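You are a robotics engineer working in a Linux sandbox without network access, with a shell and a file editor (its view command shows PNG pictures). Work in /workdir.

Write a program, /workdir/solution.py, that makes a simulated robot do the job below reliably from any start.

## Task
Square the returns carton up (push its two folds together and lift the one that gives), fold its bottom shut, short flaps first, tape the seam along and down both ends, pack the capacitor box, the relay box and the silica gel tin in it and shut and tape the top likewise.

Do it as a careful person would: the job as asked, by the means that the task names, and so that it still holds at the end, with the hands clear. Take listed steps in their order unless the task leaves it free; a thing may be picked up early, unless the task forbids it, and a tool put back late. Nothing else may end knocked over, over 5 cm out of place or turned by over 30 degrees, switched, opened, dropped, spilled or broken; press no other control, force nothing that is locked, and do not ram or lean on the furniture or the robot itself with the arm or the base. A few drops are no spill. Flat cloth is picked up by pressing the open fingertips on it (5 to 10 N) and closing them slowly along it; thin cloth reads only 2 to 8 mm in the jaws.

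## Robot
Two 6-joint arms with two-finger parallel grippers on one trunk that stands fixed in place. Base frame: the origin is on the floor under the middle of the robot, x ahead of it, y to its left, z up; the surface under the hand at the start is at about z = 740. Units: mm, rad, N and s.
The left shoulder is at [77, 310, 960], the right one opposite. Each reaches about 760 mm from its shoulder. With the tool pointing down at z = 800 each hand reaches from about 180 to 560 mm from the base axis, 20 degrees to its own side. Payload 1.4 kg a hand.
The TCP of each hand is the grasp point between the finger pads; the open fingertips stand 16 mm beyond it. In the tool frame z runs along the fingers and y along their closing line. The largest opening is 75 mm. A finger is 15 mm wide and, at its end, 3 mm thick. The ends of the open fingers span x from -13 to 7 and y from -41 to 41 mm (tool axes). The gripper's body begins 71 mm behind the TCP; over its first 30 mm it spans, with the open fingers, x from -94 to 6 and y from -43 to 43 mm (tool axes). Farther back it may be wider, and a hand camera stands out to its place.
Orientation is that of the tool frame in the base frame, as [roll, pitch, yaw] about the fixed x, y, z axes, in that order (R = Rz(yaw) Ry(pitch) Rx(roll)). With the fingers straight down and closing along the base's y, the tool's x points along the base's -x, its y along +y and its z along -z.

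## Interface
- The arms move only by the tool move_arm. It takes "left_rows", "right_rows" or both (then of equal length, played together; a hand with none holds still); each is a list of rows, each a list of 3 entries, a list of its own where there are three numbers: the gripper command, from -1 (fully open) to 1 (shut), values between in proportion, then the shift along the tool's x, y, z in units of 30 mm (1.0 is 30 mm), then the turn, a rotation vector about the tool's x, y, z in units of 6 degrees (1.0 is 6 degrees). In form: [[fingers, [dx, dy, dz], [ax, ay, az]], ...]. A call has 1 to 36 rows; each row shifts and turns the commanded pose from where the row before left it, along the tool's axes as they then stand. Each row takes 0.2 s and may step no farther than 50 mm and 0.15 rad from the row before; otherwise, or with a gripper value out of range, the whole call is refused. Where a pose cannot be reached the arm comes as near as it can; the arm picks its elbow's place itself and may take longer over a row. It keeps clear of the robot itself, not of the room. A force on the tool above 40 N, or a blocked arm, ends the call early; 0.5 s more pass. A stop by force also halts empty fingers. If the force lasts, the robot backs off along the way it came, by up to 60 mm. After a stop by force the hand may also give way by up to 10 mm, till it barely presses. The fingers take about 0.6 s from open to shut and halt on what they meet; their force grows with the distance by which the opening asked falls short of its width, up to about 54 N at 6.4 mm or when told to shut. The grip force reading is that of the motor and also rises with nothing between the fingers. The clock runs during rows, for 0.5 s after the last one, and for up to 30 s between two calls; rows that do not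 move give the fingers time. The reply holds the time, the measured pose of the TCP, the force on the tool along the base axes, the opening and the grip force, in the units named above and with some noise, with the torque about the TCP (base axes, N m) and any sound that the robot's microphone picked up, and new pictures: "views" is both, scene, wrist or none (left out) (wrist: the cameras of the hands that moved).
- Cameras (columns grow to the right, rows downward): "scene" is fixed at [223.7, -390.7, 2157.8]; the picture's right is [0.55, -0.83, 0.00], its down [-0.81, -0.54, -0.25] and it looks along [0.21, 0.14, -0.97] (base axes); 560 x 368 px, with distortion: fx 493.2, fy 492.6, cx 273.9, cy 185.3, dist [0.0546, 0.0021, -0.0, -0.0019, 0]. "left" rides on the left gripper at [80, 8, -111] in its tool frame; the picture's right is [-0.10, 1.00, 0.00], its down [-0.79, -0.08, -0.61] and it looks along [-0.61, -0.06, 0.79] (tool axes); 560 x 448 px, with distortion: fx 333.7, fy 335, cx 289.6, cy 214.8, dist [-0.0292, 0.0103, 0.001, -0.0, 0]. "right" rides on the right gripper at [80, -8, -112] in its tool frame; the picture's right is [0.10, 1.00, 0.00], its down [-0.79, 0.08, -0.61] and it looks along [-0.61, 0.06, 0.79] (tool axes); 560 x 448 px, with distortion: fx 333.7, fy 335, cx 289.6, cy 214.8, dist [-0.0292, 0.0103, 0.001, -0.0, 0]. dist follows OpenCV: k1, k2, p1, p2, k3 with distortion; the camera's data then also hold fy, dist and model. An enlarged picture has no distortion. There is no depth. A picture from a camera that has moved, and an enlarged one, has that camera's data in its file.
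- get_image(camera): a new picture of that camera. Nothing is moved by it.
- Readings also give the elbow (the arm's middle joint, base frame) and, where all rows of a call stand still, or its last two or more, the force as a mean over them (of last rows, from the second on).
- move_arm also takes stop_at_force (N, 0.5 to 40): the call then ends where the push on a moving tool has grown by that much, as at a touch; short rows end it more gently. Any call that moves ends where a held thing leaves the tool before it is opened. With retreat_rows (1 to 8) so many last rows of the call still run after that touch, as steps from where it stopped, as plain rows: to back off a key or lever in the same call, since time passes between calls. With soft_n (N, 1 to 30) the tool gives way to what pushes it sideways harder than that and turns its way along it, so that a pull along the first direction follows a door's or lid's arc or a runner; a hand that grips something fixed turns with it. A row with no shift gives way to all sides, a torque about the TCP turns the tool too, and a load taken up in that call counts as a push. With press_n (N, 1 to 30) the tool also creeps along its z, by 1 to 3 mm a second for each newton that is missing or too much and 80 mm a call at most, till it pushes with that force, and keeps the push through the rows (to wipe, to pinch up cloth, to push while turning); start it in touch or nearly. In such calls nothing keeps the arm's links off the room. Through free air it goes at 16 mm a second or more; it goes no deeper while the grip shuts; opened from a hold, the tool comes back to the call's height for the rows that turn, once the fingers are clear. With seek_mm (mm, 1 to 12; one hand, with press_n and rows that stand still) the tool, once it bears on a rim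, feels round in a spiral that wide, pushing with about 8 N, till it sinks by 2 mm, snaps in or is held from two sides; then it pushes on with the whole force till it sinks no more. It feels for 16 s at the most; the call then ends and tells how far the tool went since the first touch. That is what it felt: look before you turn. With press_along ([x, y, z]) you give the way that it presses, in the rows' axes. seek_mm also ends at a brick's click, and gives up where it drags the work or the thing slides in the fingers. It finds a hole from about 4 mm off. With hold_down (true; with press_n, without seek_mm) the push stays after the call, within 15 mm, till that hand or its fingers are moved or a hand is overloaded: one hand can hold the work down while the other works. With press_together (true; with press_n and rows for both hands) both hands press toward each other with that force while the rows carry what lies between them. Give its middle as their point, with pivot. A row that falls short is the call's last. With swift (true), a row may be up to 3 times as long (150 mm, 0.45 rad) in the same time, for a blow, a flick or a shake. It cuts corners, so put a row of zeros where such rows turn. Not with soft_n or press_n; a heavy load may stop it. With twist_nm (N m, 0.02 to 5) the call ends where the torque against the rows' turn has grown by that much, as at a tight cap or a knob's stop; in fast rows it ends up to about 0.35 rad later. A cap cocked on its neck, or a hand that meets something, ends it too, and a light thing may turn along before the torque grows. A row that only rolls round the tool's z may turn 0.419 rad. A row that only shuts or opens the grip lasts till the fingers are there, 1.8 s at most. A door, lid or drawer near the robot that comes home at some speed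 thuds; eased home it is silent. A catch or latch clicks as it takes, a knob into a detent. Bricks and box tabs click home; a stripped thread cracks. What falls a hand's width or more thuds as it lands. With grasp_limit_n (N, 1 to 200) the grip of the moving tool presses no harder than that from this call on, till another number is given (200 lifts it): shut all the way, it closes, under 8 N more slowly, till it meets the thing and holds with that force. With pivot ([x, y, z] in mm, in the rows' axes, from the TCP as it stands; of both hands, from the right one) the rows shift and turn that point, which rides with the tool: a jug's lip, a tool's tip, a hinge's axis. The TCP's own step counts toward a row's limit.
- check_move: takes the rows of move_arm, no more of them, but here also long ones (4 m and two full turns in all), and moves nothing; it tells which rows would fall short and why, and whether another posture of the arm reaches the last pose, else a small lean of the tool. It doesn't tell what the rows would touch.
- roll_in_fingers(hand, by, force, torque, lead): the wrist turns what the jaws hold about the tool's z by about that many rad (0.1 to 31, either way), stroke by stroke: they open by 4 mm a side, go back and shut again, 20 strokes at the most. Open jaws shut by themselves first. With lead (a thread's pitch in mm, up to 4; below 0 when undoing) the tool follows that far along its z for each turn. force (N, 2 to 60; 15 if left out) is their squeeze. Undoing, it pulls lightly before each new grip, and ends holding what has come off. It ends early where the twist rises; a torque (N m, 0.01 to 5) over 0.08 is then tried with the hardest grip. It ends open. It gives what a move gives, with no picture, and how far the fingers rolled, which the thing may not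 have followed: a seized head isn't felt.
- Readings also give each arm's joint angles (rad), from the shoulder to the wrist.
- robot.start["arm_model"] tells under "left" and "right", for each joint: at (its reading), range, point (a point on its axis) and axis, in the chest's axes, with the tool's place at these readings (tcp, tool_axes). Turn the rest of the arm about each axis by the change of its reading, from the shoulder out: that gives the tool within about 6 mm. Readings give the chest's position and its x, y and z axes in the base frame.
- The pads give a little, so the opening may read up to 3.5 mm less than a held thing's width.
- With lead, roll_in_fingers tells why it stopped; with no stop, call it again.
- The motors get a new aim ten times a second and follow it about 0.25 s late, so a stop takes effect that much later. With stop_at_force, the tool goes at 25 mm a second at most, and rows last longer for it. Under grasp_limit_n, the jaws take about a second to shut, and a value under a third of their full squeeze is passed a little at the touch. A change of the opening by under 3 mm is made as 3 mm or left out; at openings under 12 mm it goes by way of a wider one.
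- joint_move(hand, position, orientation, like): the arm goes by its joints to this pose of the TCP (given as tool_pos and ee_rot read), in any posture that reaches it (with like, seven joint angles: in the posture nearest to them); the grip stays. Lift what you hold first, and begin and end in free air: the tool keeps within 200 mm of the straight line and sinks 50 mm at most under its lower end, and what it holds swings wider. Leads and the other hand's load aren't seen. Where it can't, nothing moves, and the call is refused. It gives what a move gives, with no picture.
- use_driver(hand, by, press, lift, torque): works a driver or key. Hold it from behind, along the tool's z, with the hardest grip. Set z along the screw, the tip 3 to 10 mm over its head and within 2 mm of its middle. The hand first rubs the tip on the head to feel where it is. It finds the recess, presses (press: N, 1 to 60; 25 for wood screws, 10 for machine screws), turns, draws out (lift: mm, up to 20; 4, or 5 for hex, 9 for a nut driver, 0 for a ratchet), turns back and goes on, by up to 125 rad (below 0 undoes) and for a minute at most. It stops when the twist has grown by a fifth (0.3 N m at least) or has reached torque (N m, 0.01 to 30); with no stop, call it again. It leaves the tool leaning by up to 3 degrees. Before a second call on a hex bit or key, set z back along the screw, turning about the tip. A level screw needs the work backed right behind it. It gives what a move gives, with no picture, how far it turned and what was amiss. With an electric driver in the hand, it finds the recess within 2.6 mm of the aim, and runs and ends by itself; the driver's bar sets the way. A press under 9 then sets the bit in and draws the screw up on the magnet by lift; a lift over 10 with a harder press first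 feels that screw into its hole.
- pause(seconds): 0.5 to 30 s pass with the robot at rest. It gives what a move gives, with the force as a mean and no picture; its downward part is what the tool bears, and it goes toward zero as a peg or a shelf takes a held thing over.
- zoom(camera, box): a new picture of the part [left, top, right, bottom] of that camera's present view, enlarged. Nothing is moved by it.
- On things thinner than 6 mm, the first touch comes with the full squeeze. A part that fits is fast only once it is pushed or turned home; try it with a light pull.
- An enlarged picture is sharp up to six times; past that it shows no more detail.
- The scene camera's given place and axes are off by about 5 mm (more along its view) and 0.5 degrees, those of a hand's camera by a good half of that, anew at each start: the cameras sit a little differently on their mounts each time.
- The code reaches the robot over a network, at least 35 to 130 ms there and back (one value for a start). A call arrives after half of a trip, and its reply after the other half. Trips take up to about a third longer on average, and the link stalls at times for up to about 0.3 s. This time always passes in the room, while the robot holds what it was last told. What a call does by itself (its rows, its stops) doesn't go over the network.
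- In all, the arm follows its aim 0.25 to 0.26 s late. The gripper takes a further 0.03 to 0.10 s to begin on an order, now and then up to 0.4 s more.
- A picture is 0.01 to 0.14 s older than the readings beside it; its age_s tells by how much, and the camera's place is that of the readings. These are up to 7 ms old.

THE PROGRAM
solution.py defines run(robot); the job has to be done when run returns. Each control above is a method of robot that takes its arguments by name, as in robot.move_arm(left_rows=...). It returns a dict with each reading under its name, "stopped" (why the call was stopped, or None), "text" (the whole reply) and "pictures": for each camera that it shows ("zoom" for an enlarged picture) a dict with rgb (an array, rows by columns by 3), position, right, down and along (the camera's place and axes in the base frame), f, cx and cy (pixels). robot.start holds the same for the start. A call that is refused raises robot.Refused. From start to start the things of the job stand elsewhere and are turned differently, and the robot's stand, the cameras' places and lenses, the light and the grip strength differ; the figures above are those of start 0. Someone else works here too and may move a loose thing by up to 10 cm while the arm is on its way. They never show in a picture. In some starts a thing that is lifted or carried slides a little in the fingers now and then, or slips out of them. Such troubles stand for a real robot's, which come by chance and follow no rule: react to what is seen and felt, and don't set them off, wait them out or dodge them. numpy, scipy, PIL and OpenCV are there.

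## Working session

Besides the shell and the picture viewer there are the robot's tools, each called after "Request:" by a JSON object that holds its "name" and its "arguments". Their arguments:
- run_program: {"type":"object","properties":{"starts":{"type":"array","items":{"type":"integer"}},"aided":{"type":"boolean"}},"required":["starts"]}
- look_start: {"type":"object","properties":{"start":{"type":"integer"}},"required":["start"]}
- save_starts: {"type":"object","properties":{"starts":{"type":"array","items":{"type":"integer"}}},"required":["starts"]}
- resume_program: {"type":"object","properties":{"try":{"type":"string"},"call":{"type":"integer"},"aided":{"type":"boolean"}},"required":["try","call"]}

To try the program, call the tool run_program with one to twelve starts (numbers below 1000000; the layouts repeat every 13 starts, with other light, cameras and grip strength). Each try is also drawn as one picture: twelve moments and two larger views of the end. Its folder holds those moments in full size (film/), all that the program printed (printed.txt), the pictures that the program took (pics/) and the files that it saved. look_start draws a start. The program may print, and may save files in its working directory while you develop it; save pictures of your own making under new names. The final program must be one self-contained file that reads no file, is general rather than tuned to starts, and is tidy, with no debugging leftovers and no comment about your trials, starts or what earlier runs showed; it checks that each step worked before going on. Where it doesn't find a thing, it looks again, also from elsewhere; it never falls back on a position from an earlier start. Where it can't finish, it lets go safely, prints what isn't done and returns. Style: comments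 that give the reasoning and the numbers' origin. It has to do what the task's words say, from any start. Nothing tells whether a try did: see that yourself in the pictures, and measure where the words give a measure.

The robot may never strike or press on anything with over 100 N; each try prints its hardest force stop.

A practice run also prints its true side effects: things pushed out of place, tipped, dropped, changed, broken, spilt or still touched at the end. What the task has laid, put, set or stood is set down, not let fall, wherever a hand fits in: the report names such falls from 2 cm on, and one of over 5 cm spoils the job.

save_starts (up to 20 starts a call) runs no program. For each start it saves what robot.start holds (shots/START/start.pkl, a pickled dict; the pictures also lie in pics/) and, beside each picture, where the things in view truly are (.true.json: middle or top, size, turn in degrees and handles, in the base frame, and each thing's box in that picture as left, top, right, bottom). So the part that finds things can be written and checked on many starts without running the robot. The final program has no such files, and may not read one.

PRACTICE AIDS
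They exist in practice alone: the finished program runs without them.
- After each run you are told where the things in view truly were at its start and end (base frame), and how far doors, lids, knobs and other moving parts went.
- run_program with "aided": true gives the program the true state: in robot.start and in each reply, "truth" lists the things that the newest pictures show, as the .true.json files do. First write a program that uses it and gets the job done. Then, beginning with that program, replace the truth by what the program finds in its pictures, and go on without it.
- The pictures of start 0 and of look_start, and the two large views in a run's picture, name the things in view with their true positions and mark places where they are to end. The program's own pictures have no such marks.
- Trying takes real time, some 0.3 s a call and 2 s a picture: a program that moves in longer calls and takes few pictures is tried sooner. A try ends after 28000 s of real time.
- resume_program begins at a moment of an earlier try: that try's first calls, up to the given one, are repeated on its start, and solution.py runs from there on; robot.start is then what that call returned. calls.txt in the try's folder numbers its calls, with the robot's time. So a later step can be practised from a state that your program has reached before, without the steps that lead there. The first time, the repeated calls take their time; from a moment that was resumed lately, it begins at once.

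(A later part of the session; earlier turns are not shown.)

View /tmp/a.png

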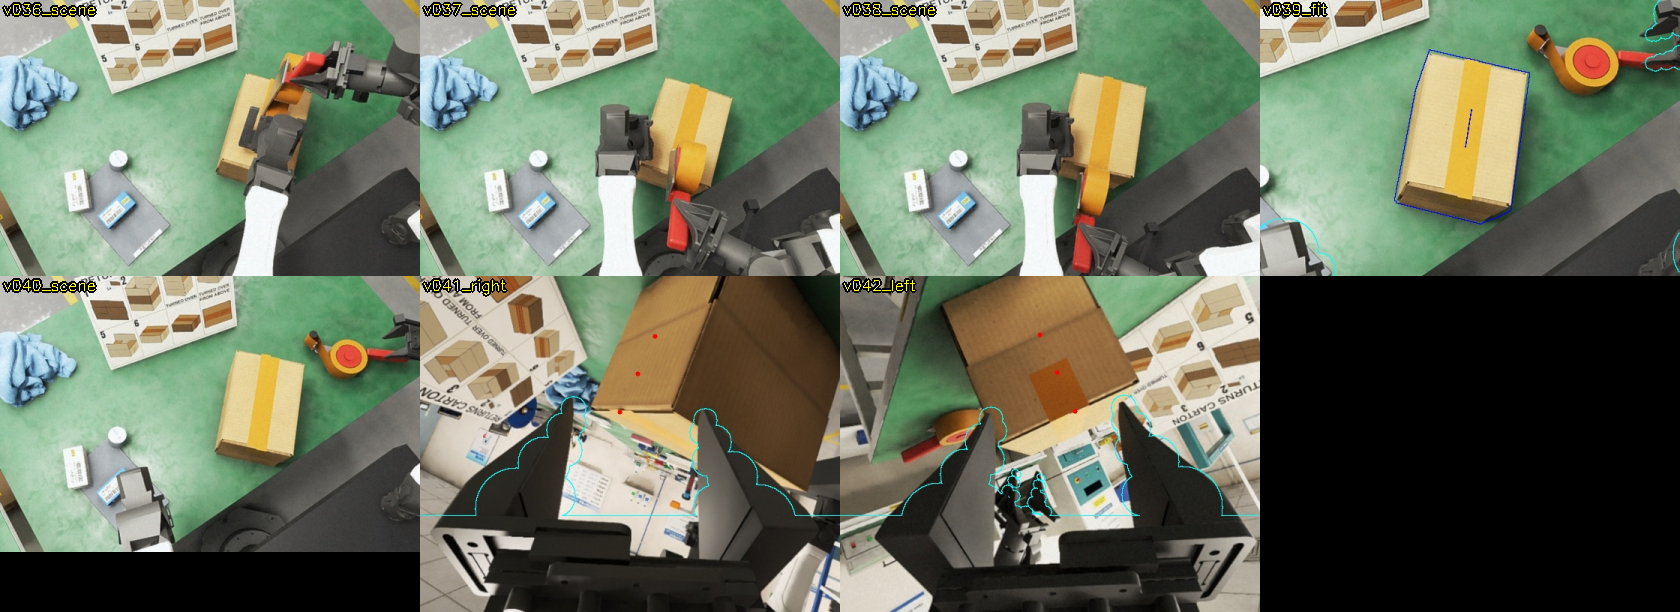

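```bash
cd /workdir; wc -l src/*.py dev/*.py; cat solution.py; cat src/a_geometry.py
```

```text
   174 src/a_geometry.py
   191 src/b_motion.py
   165 src/c_things.py
   277 src/d_pictures.py
   161 src/e_eyes.py
   567 src/f_job.py
     6 dev/ck.py
    68 dev/dbg.py
    68 dev/geo.py
    50 dev/gn.py
    98 dev/har.py
    61 dev/kin.py
    11 dev/lay.py
   219 dev/lib.py
    50 dev/mock.py
    17 dev/mont.py
    45 dev/sq.py
    62 dev/st.py
    77 dev/steps.py
    18 dev/stiff.py
     6 dev/sub.py
    21 dev/tp.py
    15 dev/trace.py
    68 dev/up.py
  2495 total
import sys; sys.path.insert(0,'/workdir/dev')
from har import *
def rep(j): pass
def check(self):
    self.look();c=self.carton;SNAP(self)
    for hand,s in (('right',1),('left',-1)):
        v=self.eyes.peer(hand,c.at(124*s,0,c.top()-35),s*c.u,self.boxes());print(pic(v,hand,marks=[c.at(124*s,0,c.top()-h) for h in(0,50,100)]))
def run(robot):
    WATCH.update(['tape','go'])
    go(robot,[('tape',Job.tape),('roll',Job.roll_tape),('check',check),('flip',rep)])
import itertools
import re

import cv2
import numpy as np
from scipy.optimize import least_squares, minimize
from scipy.spatial.transform import Rotation

# ----------------------------------------------------------------------------- geometry
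# Lengths are in mm, forces in N. Joint angles are in rad, all other angles in degrees.
X, Y, Z = np.eye(3)
DEG = np.pi / 180
HANDS = ("left", "right")
SIDE = {"left": 1, "right": -1}
OTHER = {"left": "right", "right": "left"}
TABLE_Z = 740.0


def vec(*a):
    return np.array(a, float)


def unit(v):
    return v / np.linalg.norm(v)


def turn(axis, rad):
    """Rotation matrices about a unit axis, for one angle or an array of them."""
    k = np.array([[0, -axis[2], axis[1]], [axis[2], 0, -axis[0]], [-axis[1], axis[0], 0]])
    a = np.asarray(rad, float)[..., None, None]
    return np.eye(3) + np.sin(a) * k + (1 - np.cos(a)) * (k @ k)


def rotvec(R):
    return Rotation.from_matrix(R).as_rotvec()


def wrap(degrees, period=360):
    return (degrees + period / 2) % period - period / 2


def stack(poses):
    """Poses (position, orientation) as one array of positions and one of orientations."""
    return [np.array(part) for part in zip(*poses)]


def down(heading=0.0, lean=0.0, side=0.0, roll=0.0):
    """Tool orientation. From straight down, the fingertips lean ahead along the heading and
    then to its left (side); roll turns the hand about its fingers."""
    straight = np.diag([-1.0, 1.0, -1.0])
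    return turn(Z, heading * DEG) @ turn(X, side * DEG) @ turn(Y, -lean * DEG) @ straight @ turn(Z, roll * DEG)


# ----------------------------------------------------------------------------- the arms
# Link lengths and joint ranges are those of robot.start["arm_model"], written as a base
# yaw, three pitch joints, a wrist yaw and a wrist roll.
UPPER, FORE, WRIST = 264.0, vec(245, 0, 60), 74.0
FLANGE_TO_TCP = vec(44, 0, 166.3)
TOOL_AHEAD = np.array([[0, 0, 1], [0, 1, 0], [-1, 0, 0]], float)
LOW = vec(-2.58, -1.536, 0.035, -1.536, -1.536, -2.059)
HIGH = vec(2.58, 2.059, 3.054, 1.536, 1.536, 2.059)
# Joint stiffness in N m/rad, from the lag of the tool behind its command under known pushes.
STIFFNESS = vec(280, 350, 350, 30, 11.5, 9)
FINGERTIP = vec(-3, 0, 16)


def shoulder(hand):
    return vec(60, 300 * SIDE[hand], 960)


def forward(hand, q):
    """Joint angles (..., 6) -> TCP, tool axes, a point on each joint's axis, those axes."""
    R1 = turn(Z, q[..., 0])
    p2 = shoulder(hand) + R1 @ vec(20, 0, 0)
    R2 = R1 @ turn(Y, q[..., 1])
    p3 = p2 + R2 @ (UPPER * Z)
    R3 = R2 @ turn(Y, q[..., 2] - np.pi / 2)
    p4 = p3 + R3 @ FORE
    R4 = R3 @ turn(Y, q[..., 3])
    p5 = p4 + R4 @ (WRIST * X)
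    R5 = R4 @ turn(Z, q[..., 4])
    R = R5 @ turn(X, q[..., 5]) @ TOOL_AHEAD
    points = [shoulder(hand), p2, p3, p4, p5, p5]
    return p5 + R @ FLANGE_TO_TCP, R, points, [Z, R1 @ Y, R1 @ Y, R1 @ Y, R4 @ Z, R5 @ X]


def inverse(hand, p, R):
    """Poses -> joint angles (elbow up) and the margin: rad left to the nearest joint stop,
    or the spare reach in units of 200 mm. Below 0 the pose is out of reach."""
    w = p - R @ FLANGE_TO_TCP - shoulder(hand)
    base = np.arctan2(w[..., 1], w[..., 0])
    M = turn(Z, -base) @ R @ TOOL_AHEAD.T
    pitch = np.arctan2(-M[..., 2, 0], M[..., 0, 0])
    yaw = np.arcsin(np.clip(M[..., 1, 0], -1, 1))
    roll = np.arctan2(-M[..., 1, 2], M[..., 1, 1])
    x = np.hypot(w[..., 0], w[..., 1]) - WRIST * np.cos(pitch) - 20
    z = w[..., 2] + WRIST * np.sin(pitch)
    reach, fore = np.hypot(x, z), np.linalg.norm(FORE)
    bend = np.arccos(np.clip((reach ** 2 - UPPER ** 2 - fore ** 2) / (2 * UPPER * fore), -1, 1))
    lift = np.arctan2(x, z) - np.arctan2(fore * np.sin(bend), UPPER + fore * np.cos(bend))
    elbow = bend + np.arctan2(FORE[2], FORE[0])
    q = np.stack([base, lift, elbow, wrap(pitch - lift - elbow + np.pi / 2, 2 * np.pi), yaw, roll], -1)
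    return q, np.minimum(np.minimum(q - LOW, HIGH - q).min(-1), (UPPER + fore - 8 - reach) / 200)


def place(hand, R, point, where, force=None, weights=()):
    """The command that brings a point of the tool to a place. It lies so far beyond that the
    soft joints push with `force` there and bear the weights ((tool point, N), ...)."""
    p = where - R @ point
    loads = [(p + R @ at, newtons * Z) for at, newtons in weights] + ([] if force is None else [(where, force)])
    if not loads:
        return p, R
    q = inverse(hand, p, R)[0]
    points, axes = forward(hand, q)[2:]
    torque = sum((np.cross(axes, (at - np.array(points)) / 1000) @ f for at, f in loads))
    return forward(hand, q + torque / STIFFNESS)[:2]


def tip(hand, R, where, force=None):
    return place(hand, R, FINGERTIP, where, force)


# ----------------------------------------------------------------------------- clearances
# The hand as balls (x, y, z, radius in the tool frame), from its given spans and from how
# its fingers and camera look in the pictures. The first four of a finger are its tip.
FINGER_BALLS = vec([-7, 1.5, 12, 4], [2, 1.5, 12, 4], [-14, 3, -6, 6], [0, 3, -6, 6], [-26, 5, -28, 8],
                   [-3, 7, -28, 9], [-50, 9, -50, 10], [-25, 10, -52, 13], [-5, 11, -52, 13], [-80, 10, -62, 12])
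BODY_BALLS = vec(*[[x, y, -78, 14] for x in (-80, -44, -8) for y in (-32, 0, 32)],
                 *[[-44, 0, z, 31] for z in (-105, -135, -165)],
                 [-80, 0, -100, 18], [15, 0, -120, 9], [45, 0, -120, 9])
FINGERTIP_BALLS = [0, 1, 2, 3, 10, 11, 12, 13]
# (from joint, to joint, share of the way, radius) along wrist, forearm and upper arm
LINK_BALLS = ([(4, 3, t, 37) for t in (0.5, 1)] + [(3, 2, t, 38) for t in (0.2, 0.4, 0.6, 0.8)]
              + [(3, 2, 1, 48)] + [(2, 1, t, 44) for t in (0.3, 0.6, 0.9)])


def hand_balls(hand, grip):
    finger = FINGER_BALLS + vec(0, 18.75 * (1 - grip), 0, 0)
    return np.vstack([finger, finger * vec(1, -1, 1, 1), BODY_BALLS, [84, 8 * SIDE[hand], -117, 22]])


def arm_balls(hand, q, tool_balls):
    """Centres (..., n, 3) and radii of the balls that stand for an arm with its hand."""
    p, R, joints, axes = forward(hand, q)
    tool = p[..., None, :] + tool_balls[:, :3] @ np.swapaxes(R, -1, -2)
    links = [joints[a] + (joints[b] - joints[a]) * t for a, b, t, _ in LINK_BALLS]
    motor = [joints[4] + axes[4] * out for out in (35, 62)]  # the wrist's yaw motor stands out by 90 mm
    radii = np.r_[tool_balls[:, 3], [r for *_, r in LINK_BALLS], 33, 33]
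    return np.concatenate([tool, np.stack(links + motor, -2)], -2), radii


def box(centre, size, R=np.eye(3)):
    return np.array(centre, float), np.array(size, float) / 2, R


def box_gaps(balls, boxes):
    """For each ball, its distance from the nearest box (below 0: how deep it is inside)."""
    centres, radii = balls
    gaps = np.full(centres.shape[:-1], 1e3)
    for centre, half, R in boxes:
        d = np.abs((centres - centre) @ R) - half
        gaps = np.minimum(gaps, np.linalg.norm(np.maximum(d, 0), axis=-1) + np.minimum(d.max(-1), 0))
    return gaps - radii


def ball_gap(a, b):
    d = np.linalg.norm(a[0][..., :, None, :] - b[0][..., None, :, :], axis=-1)
    return (d - a[1][:, None] - b[1]).min((-1, -2))


# The table; the robot's crossbar, as far out as check_move refuses the hand's camera; its mast;
# and the next table to the left, on which a heat sealer stands with its arm raised.
FIXED = [box((500, 0, TABLE_Z - 100), (3000, 3000, 200)), box((48, 0, 755), (236, 860, 210)),
         box((-35, 0, 1300), (70, 70, 900)), box((720, 990, TABLE_Z), (1000, 1000, 500))]
```

```bash
cd /workdir; cat src/b_motion.py src/c_things.py
```

```text
# ----------------------------------------------------------------------------- motion
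NOTHING = np.zeros((0, 4))


class Trouble(Exception):
    """A step did not work out."""


class Arms:
    """Moves the two arms, and keeps track of the commanded poses that rows start from."""

    def __init__(self, robot):
        self.robot = robot
        self.reading = robot.start
        self.command = {h: self.pose(h) for h in HANDS}
        self.grip = {h: float(np.clip(1 - self.width(h) / 37.5, -1, 1)) for h in HANDS}
        self.load = dict.fromkeys(HANDS, NOTHING)  # balls of what a hand carries
        self.sounds = []
        self.random = np.random.default_rng(0)

    def pose(self, hand):
        R = Rotation.from_euler("xyz", self.reading[hand + "_ee_rot"]).as_matrix()
        return vec(*self.reading[hand + "_tool_pos"]), R

    def point(self, hand, point=FINGERTIP):
        p, R = self.pose(hand)
        return p + R @ point

    def force(self, hand):
        return vec(*self.reading[hand + "_wrist_force"])

    def width(self, hand):
        return self.reading[hand + "_grip_width"]

    def joints(self, hand):
        return inverse(hand, *self.command[hand])[0]

    def balls(self, hand, q=None, grip=None):
        tool = np.vstack([hand_balls(hand, self.grip[hand] if grip is None else grip), self.load[hand]])
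        return arm_balls(hand, self.joints(hand) if q is None else q, tool)

    def play(self, paths, settle=1, **options):
        """Runs paths (hand: one pose a row) together. Returns whether they ran to their end."""
        count = max(len(path) for path in paths.values()) + settle
        paths = {h: list(path) + [path[-1]] * (count - len(path)) for h, path in paths.items()}
        for first in range(0, count, 36):
            rows = {}
            for hand, path in paths.items():
                rows[hand + "_rows"] = []
                for p, R in path[first:first + 36]:
                    p0, R0 = self.command[hand]
                    rows[hand + "_rows"].append([self.grip[hand], (R0.T @ (p - p0) / 30).tolist(),
                                                 (rotvec(R0.T @ R) / (6 * DEG)).tolist()])
                    self.command[hand] = p, R
            self.reading = self.robot.move_arm(**rows, **options)
            self.sounds += re.findall("rip|snap|thud", str(self.reading.get("heard")))
            if self.reading["stopped"] or "out of reach" in self.reading["text"]:
                for hand in paths:
                    self.command[hand] = self.pose(hand)
                return False
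        return True

    def move(self, *stations, step=20.0, swing=0.1, settle=1, **options):
        """Straight lines through stations ({hand: pose}); the hands reach each one together.
        step (mm) and swing (rad) are the most that a row of 0.2 s covers."""
        paths = {h: [self.command[h]] for h in stations[0]}
        for station in stations:
            legs = {h: (p - paths[h][-1][0], rotvec(paths[h][-1][1].T @ R)) for h, (p, R) in station.items()}
            n = int(max(max(np.linalg.norm(d) / step, np.linalg.norm(w) / swing) for d, w in legs.values())) + 1
            for hand, (d, w) in legs.items():
                p, R = paths[hand][-1]
                paths[hand] += [(p + d * i / n, R @ Rotation.from_rotvec(w * i / n).as_matrix())
                                for i in range(1, n + 1)]
        return self.play({h: path[1:] for h, path in paths.items()}, settle, **options)

    def wait(self, seconds):
        self.reading = self.robot.pause(seconds=seconds)

    def shifted(self, hand, by):
        p, R = self.command[hand]
        return p + by, R

    def fingers(self, grips, rows=3, **options):
        self.grip.update(grips)
        self.play({h: [self.command[h]] for h in grips}, rows - 1, **options)

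    def land(self, hand, drop=50, force=6):
        """Lowers a hand until it meets something, and gives its fingertips' height as it is read."""
        self.move({hand: self.shifted(hand, -drop * Z)}, step=2.5, stop_at_force=force)
        return self.point(hand)[2]

    def room(self, hand, p, R, boxes, grip=None, other=None):
        """How comfortable poses are, in mm: the least of the clearance (the fingertips, which
        are to touch things, aside) and the reach margin, with 0.01 rad counted as 1 mm."""
        q, spare = inverse(hand, p, R)
        room, within = 100 * spare, spare > 0
        if within.any():
            balls = self.balls(hand, q[within], grip)
            gaps = np.delete(box_gaps(balls, boxes + FIXED), FINGERTIP_BALLS, -1).min(-1)
            room[within] = np.minimum(room[within], gaps if other is None else np.minimum(gaps, ball_gap(balls, other) - 10))
        return room

    def least_room(self, hand, poses, boxes, grip=None, other=None):
        return self.room(hand, *stack(poses), boxes, grip, other).min()

    def easiest(self, hand, options, poses, boxes, grip=None, enough=10.0):
        """The first of the options whose poses leave enough room, or else the one that leaves most."""
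        return max(options, key=lambda option: min(enough, self.least_room(hand, poses(option), boxes, grip)))

    def route(self, hand, goal, boxes, margin):
        """Joint angles of a way to `goal` that keeps clear of the boxes and the other arm:
        direct if it can be, else by a two-tree random search, then shortened."""
        start, other = self.joints(hand), self.balls(OTHER[hand])

        def clearance(q):
            balls = self.balls(hand, q)
            return np.minimum(box_gaps(balls, boxes + FIXED).min(-1), ball_gap(balls, other) - 10)

        ends = [(forward(hand, q)[0], clearance(q) - 2) for q in (start, goal)]

        def free(a, b):
            q = np.linspace(a, b, 2 + int(np.abs(b - a).max() / 0.035))
            p = forward(hand, q)[0]
            # Near its ends the way may be as tight as those ends are.
            need = np.min([c + 0.2 * np.linalg.norm(p - e, axis=1) for e, c in ends], 0)
            return bool((clearance(q) >= np.minimum(need, margin)).all())

        trees = [[(start, None)], [(goal, None)]]
        way = [start, goal] if free(start, goal) else None
        for trial in range(1500):
            if way:
                break
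            tree, far = trees[trial % 2], trees[1 - trial % 2]
            middle = start + (goal - start) * self.random.random()
            aim = np.clip(middle + self.random.normal(size=6) * vec(0.3, 0.4, 0.5, 0.6, 0.5, 0.5) * (1 + trial / 500),
                          LOW + 0.1, HIGH - vec(0.1, 0.1, 0.5, 0.1, 0.2, 0.1))
            aim[2], aim[4] = max(aim[2], 0.45), max(aim[4], -1.33)
            near = min(tree, key=lambda node: np.abs(node[0] - aim).sum())
            aim = near[0] + (aim - near[0]) * min(1.0, self.random.uniform(0.1, 0.7) / np.abs(aim - near[0]).max())
            if not free(near[0], aim):
                continue
            tree.append((aim, near))
            meet = min(far, key=lambda node: np.abs(node[0] - aim).sum())
            if free(aim, meet[0]):
                halves = []
                for node in (tree[-1], meet):
                    halves.append([])
                    while node:
                        halves[-1].append(node[0])
                        node = node[1]
                way = (halves[0][::-1] + halves[1])[::-1 if trial % 2 else 1]
        if not way:
            raise Trouble("no clear way for the %s arm" % hand)
        for _ in range(30 if len(way) > 2 else 0):
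            i, j = sorted(self.random.choice(len(way) - 1, 2, replace=False))
            a = way[i] + (way[i + 1] - way[i]) * self.random.random()
            b = way[j] + (way[j + 1] - way[j]) * self.random.random()
            if free(a, b):
                way = way[:i + 1] + [a, b] + way[j + 1:]
        return way

    def travel(self, goals, boxes, grips=None, margin=22.0, step=42.0):
        """Takes hands through free air to their goal poses, one after the other, or together
        where their ways allow it. The grips change before the hands set off."""
        start, ways = dict(self.command), {}
        wait = 2 * any(self.grip[hand] != grip for hand, grip in (grips or {}).items())
        self.grip.update(grips or {})
        # A hand whose goal is still taken up by the other arm goes second.
        for hand in sorted(goals, key=lambda h: -ball_gap(self.balls(h, inverse(h, *goals[h])[0]), self.balls(OTHER[h]))):
            p, R = goals[hand]
            q, spare = inverse(hand, p, R)
            if spare < 0:
                raise Trouble("a pose is out of the %s arm's reach" % hand)
            way = self.route(hand, q, boxes, margin)
            fine = np.vstack([np.linspace(a, b, 2 + int(np.abs(b - a).max() / 0.004)) for a, b in zip(way, way[1:])])
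            ps, Rs = forward(hand, fine)[:2]
            length = np.maximum(np.linalg.norm(np.diff(ps, axis=0), axis=1) / step,
                                np.linalg.norm(rotvec(np.swapaxes(Rs[:-1], 1, 2) @ Rs[1:]), axis=1) / 0.125)
            length = np.r_[0, np.cumsum(length)]
            marks = np.linspace(0, length[-1], 2 + int(length[-1]))[1:]
            ways[hand] = np.vstack([fine[[0] * wait], fine[np.searchsorted(length, marks[:-1])], q])
            self.command[hand] = p, R
        self.command = start
        count = max(len(q) for q in ways.values())
        both = [self.balls(h, q[np.minimum(np.arange(count), len(q) - 1)]) for h, q in ways.items()]
        together = len(both) == 2 and ball_gap(*both).min() > 40
        for group in [list(ways)] if together else [[h] for h in ways]:
            if not self.play({h: list(zip(*forward(h, ways[h])[:2])) for h in group}):
                raise Trouble("an arm was stopped on its way")


# ----------------------------------------------------------------------------- the things
NEAR, RIGHT, FAR, LEFT = range(4)  # the carton's sides, as seen from the robot at a yaw of 0
OPEN, SHUT = (0, 0, 0, 0), (90, 90, 90, 90)
CIRCLE = turn(Z, np.arange(32) * np.pi / 16) @ X


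def frame_of(y, z):
    return np.c_[np.cross(y, z), y, z]


def corners(centre, half, R):
    return centre + (np.array(list(itertools.product((-1, 1), repeat=3))) * half) @ R.T


class Carton:
    """The carton, resting on the table with the middle of its walls over (x, y). Its creases
    are 240 and 170 mm apart, its walls 100 mm high, its flaps 85 mm long, its board 4 mm thick.
    At a yaw of 0 its long walls run from left to right (u). pitch: 0 lying with the end to be
    worked on toward the robot, 90 with that end up. skew: the angle between its walls, 2 when
    flat. flaps, under: how far the flaps of that end and of the other one are folded in."""

    def __init__(self, x, y, yaw, pitch=90.0, skew=90.0, flaps=OPEN, under=OPEN):
        self.state = dict(x=x, y=y, yaw=yaw, pitch=pitch, skew=skew, flaps=flaps, under=under)
        self.__dict__.update(self.state)
        self.u = turn(Z, yaw * DEG) @ -Y
        self.v = np.cross(Z, self.u)
        self.frame = np.c_[self.u, self.v, Z]
        self.axes = turn(self.u, -pitch * DEG) @ np.c_[self.u, Z, -self.v]
        long, short = 120 * self.u, 85 * self.axes @ vec(np.cos(skew * DEG), np.sin(skew * DEG), 0)
        self.creases = np.array([-long - short, long - short, long + short, short - long])
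        self.middle = vec(x, y, 0)
        self.middle[2] = TABLE_Z - self.outline()[..., 2].min()

    def but(self, **changes):
        return Carton(**{**self.state, **changes})

    def moved(self, **by):
        return self.but(**{name: self.state[name] + change for name, change in by.items()})

    def off(self, other):
        """How far it is from another pose, with a degree of yaw counted as 4 mm."""
        return np.linalg.norm([self.x - other.x, self.y - other.y, 4 * wrap(self.yaw - other.yaw)])

    def way_to(self, goal, count):
        by = {name: goal.state[name] - self.state[name] for name in ("x", "y", "yaw", "skew")}
        return [self.moved(**{name: t * change for name, change in by.items()}) for t in np.linspace(0, 1, count)]

    def at(self, u, v, height):
        return vec(self.x, self.y, TABLE_Z + height) + u * self.u + v * self.v

    def flap(self, side, angle=None, end=1):
        """The middle of a flap's hinge, half of that hinge as a vector, the direction from the
        hinge to the flap's free edge, and the normal in which the flap moves as it folds in."""
        a, b = self.creases[side], self.creases[(side + 1) % 4]
        angle = ((self.flaps if end > 0 else self.under)[side] if angle is None else angle) * DEG
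        up, inward = end * self.axes[:, 2], np.cross(self.axes[:, 2], unit(b - a))
        # The short flaps hinge one thickness lower, so as to lie under the long ones.
        hinge = self.middle + (a + b) / 2 + (47 if side % 2 else 51) * up - 2 * inward
        return (hinge, (b - a) / 2, np.cos(angle) * up + np.sin(angle) * inward,
                np.cos(angle) * inward - np.sin(angle) * up)

    def boxes(self, without=None):
        """Walls and flaps as boxes; `without` leaves out that side's flap of the working end."""
        boxes = []
        for side in range(4):
            for end in (1, -1):
                hinge, half, out, normal = self.flap(side, end=end)
                size = (2 * np.linalg.norm(half), 4, 85)
                if (side, end) != (without, 1):
                    boxes.append(box(hinge + 42.5 * out, size, frame_of(normal, out)))
            hinge, _, up, inward = self.flap(side, 0)
            boxes.append(box(hinge - up * ((hinge - self.middle) @ up), (size[0] + 8, 4, 100), frame_of(inward, up)))
        return boxes

    def outline(self):
        return np.array([corners(*b) for b in self.boxes()])

    def rim(self):
        """Points all over its walls and flaps, some 30 mm apart."""
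        flaps = [self.flap(side, end=end) for side in range(4) for end in (1, -1)]
        along = np.linspace(-1, 1, 8)[:, None]
        return np.vstack([hinge + along * half + reach * out for hinge, half, out, _ in flaps for reach in (-25, 0, 30, 60, 85)])

    def top(self):
        """The height of the long flaps' outer faces above the table, once they are shut."""
        return self.middle[2] - TABLE_Z + 53

    def pinch(self, side, along, slant, flip, askew=0.0, back=0.0):
        """The pose of jaws that hold a flap 64 mm from its hinge and `along` from its middle.
        The fingers point at the hinge, turned by `slant` within the flap's plane and by `askew`
        out of it; `back` draws them off the flap."""
        hinge, half, out, _ = self.flap(side)
        aim, normal = self.flap(side, self.flaps[side] + askew)[2:]
        z = -aim * np.cos(slant * DEG) + unit(half) * np.sin(slant * DEG)
        return hinge + 64 * out + along * unit(half) - back * z, frame_of(flip * normal, z)

    def bent(self, side, angle):
        return self.but(flaps=tuple(angle if i == side else a for i, a in enumerate(self.flaps)))


class Good:
    """One of the things to be packed, by the middle of its top face and its yaw."""
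    SIZES = {"capacitor box": vec(110, 54, 42), "relay box": vec(100, 48, 36), "silica gel tin": vec(52, 52, 47)}

    def __init__(self, name, top, yaw):
        self.name, self.top, self.yaw, self.size = name, top, yaw, self.SIZES[name]
        self.round = self.size[0] == self.size[1]

    def moved(self, x=0.0, y=0.0, yaw=0.0):
        return Good(self.name, self.top + vec(x, y, 0), self.yaw + yaw)

    def boxes(self):
        return [box(self.top - Z * self.size[2] / 2, self.size, turn(Z, self.yaw * DEG))]

    def rim(self):
        """Points round the top face, from its middle, and their outward normals, side by side."""
        if self.round:
            return 25.6 * CIRCLE, CIRCLE
        axes, along = turn(Z, self.yaw * DEG), np.linspace(-0.85, 0.85, 8)[:, None]
        sides = [(X, Y), (Y, -X), (-X, -Y), (-Y, X)]
        points = np.vstack([(normal + along * way) * self.size / 2 for normal, way in sides])
        return points @ axes.T, np.repeat([normal for normal, _ in sides], 8, 0) @ axes.T


class Gun:
    """The tape gun. In its own frame x runs from the handle to the head and z is up as it lies
    on its side; the sizes were measured in the pictures."""
    HUB, HANDLE, ROLLER = vec(33, 11, 27), vec(-90, -17, 0), vec(139, -49, 0)
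    BALLS = vec([-138, -17, 0, 20], [-100, -17, 0, 20], [105, -30, 0, 28], [139, -49, 0, 26],
                *[[33 + 30 * x, 11 + 30 * y, 0, 29] for x, y, _ in CIRCLE[::4]])

    def __init__(self, x, y, yaw):
        self.x, self.y, self.yaw = x, y, yaw
        self.centre, self.axes = vec(x, y, TABLE_Z + 29), turn(Z, yaw * DEG)

    def moved(self, x=0.0, y=0.0, yaw=0.0):
        return Gun(self.x + x, self.y + y, self.yaw + yaw)

    def boxes(self):
        parts = ((33, 11, 0), (108, 108, 58)), ((120, -35, 0), (65, 55, 58)), (self.HANDLE, (130, 21, 29))
        return [box(self.centre + self.axes @ middle, size, self.axes) for middle, size in parts]

    def outline(self):
        """Its red parts: the hub of the roll and the handle."""
        return [self.centre + (self.HUB + 36 * CIRCLE) @ self.axes.T, corners(*self.boxes()[2])]

    def pose(self, grasp, up=0.0):
        return self.centre + self.axes @ grasp.at + up * Z, self.axes @ grasp.axes


class Grasp:
    """The hand on the gun's handle, in the gun's frame. The fingers are tilted toward the head,
    and to the side; facing is 1 with the hand's camera toward the head, and -1 the other way round."""

    def __init__(self, tilt, facing, side=0.0):
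        self.at = vec(-62, -17, -2)
        self.axes = turn(X, -side * DEG) @ frame_of(-facing * Y, turn(Y, -tilt * DEG) @ -Z)

    def in_tool(self, points):
        return (points - self.at) @ self.axes

    def balls(self):
        return np.c_[self.in_tool(Gun.BALLS[:, :3]), Gun.BALLS[:, 3]]
```

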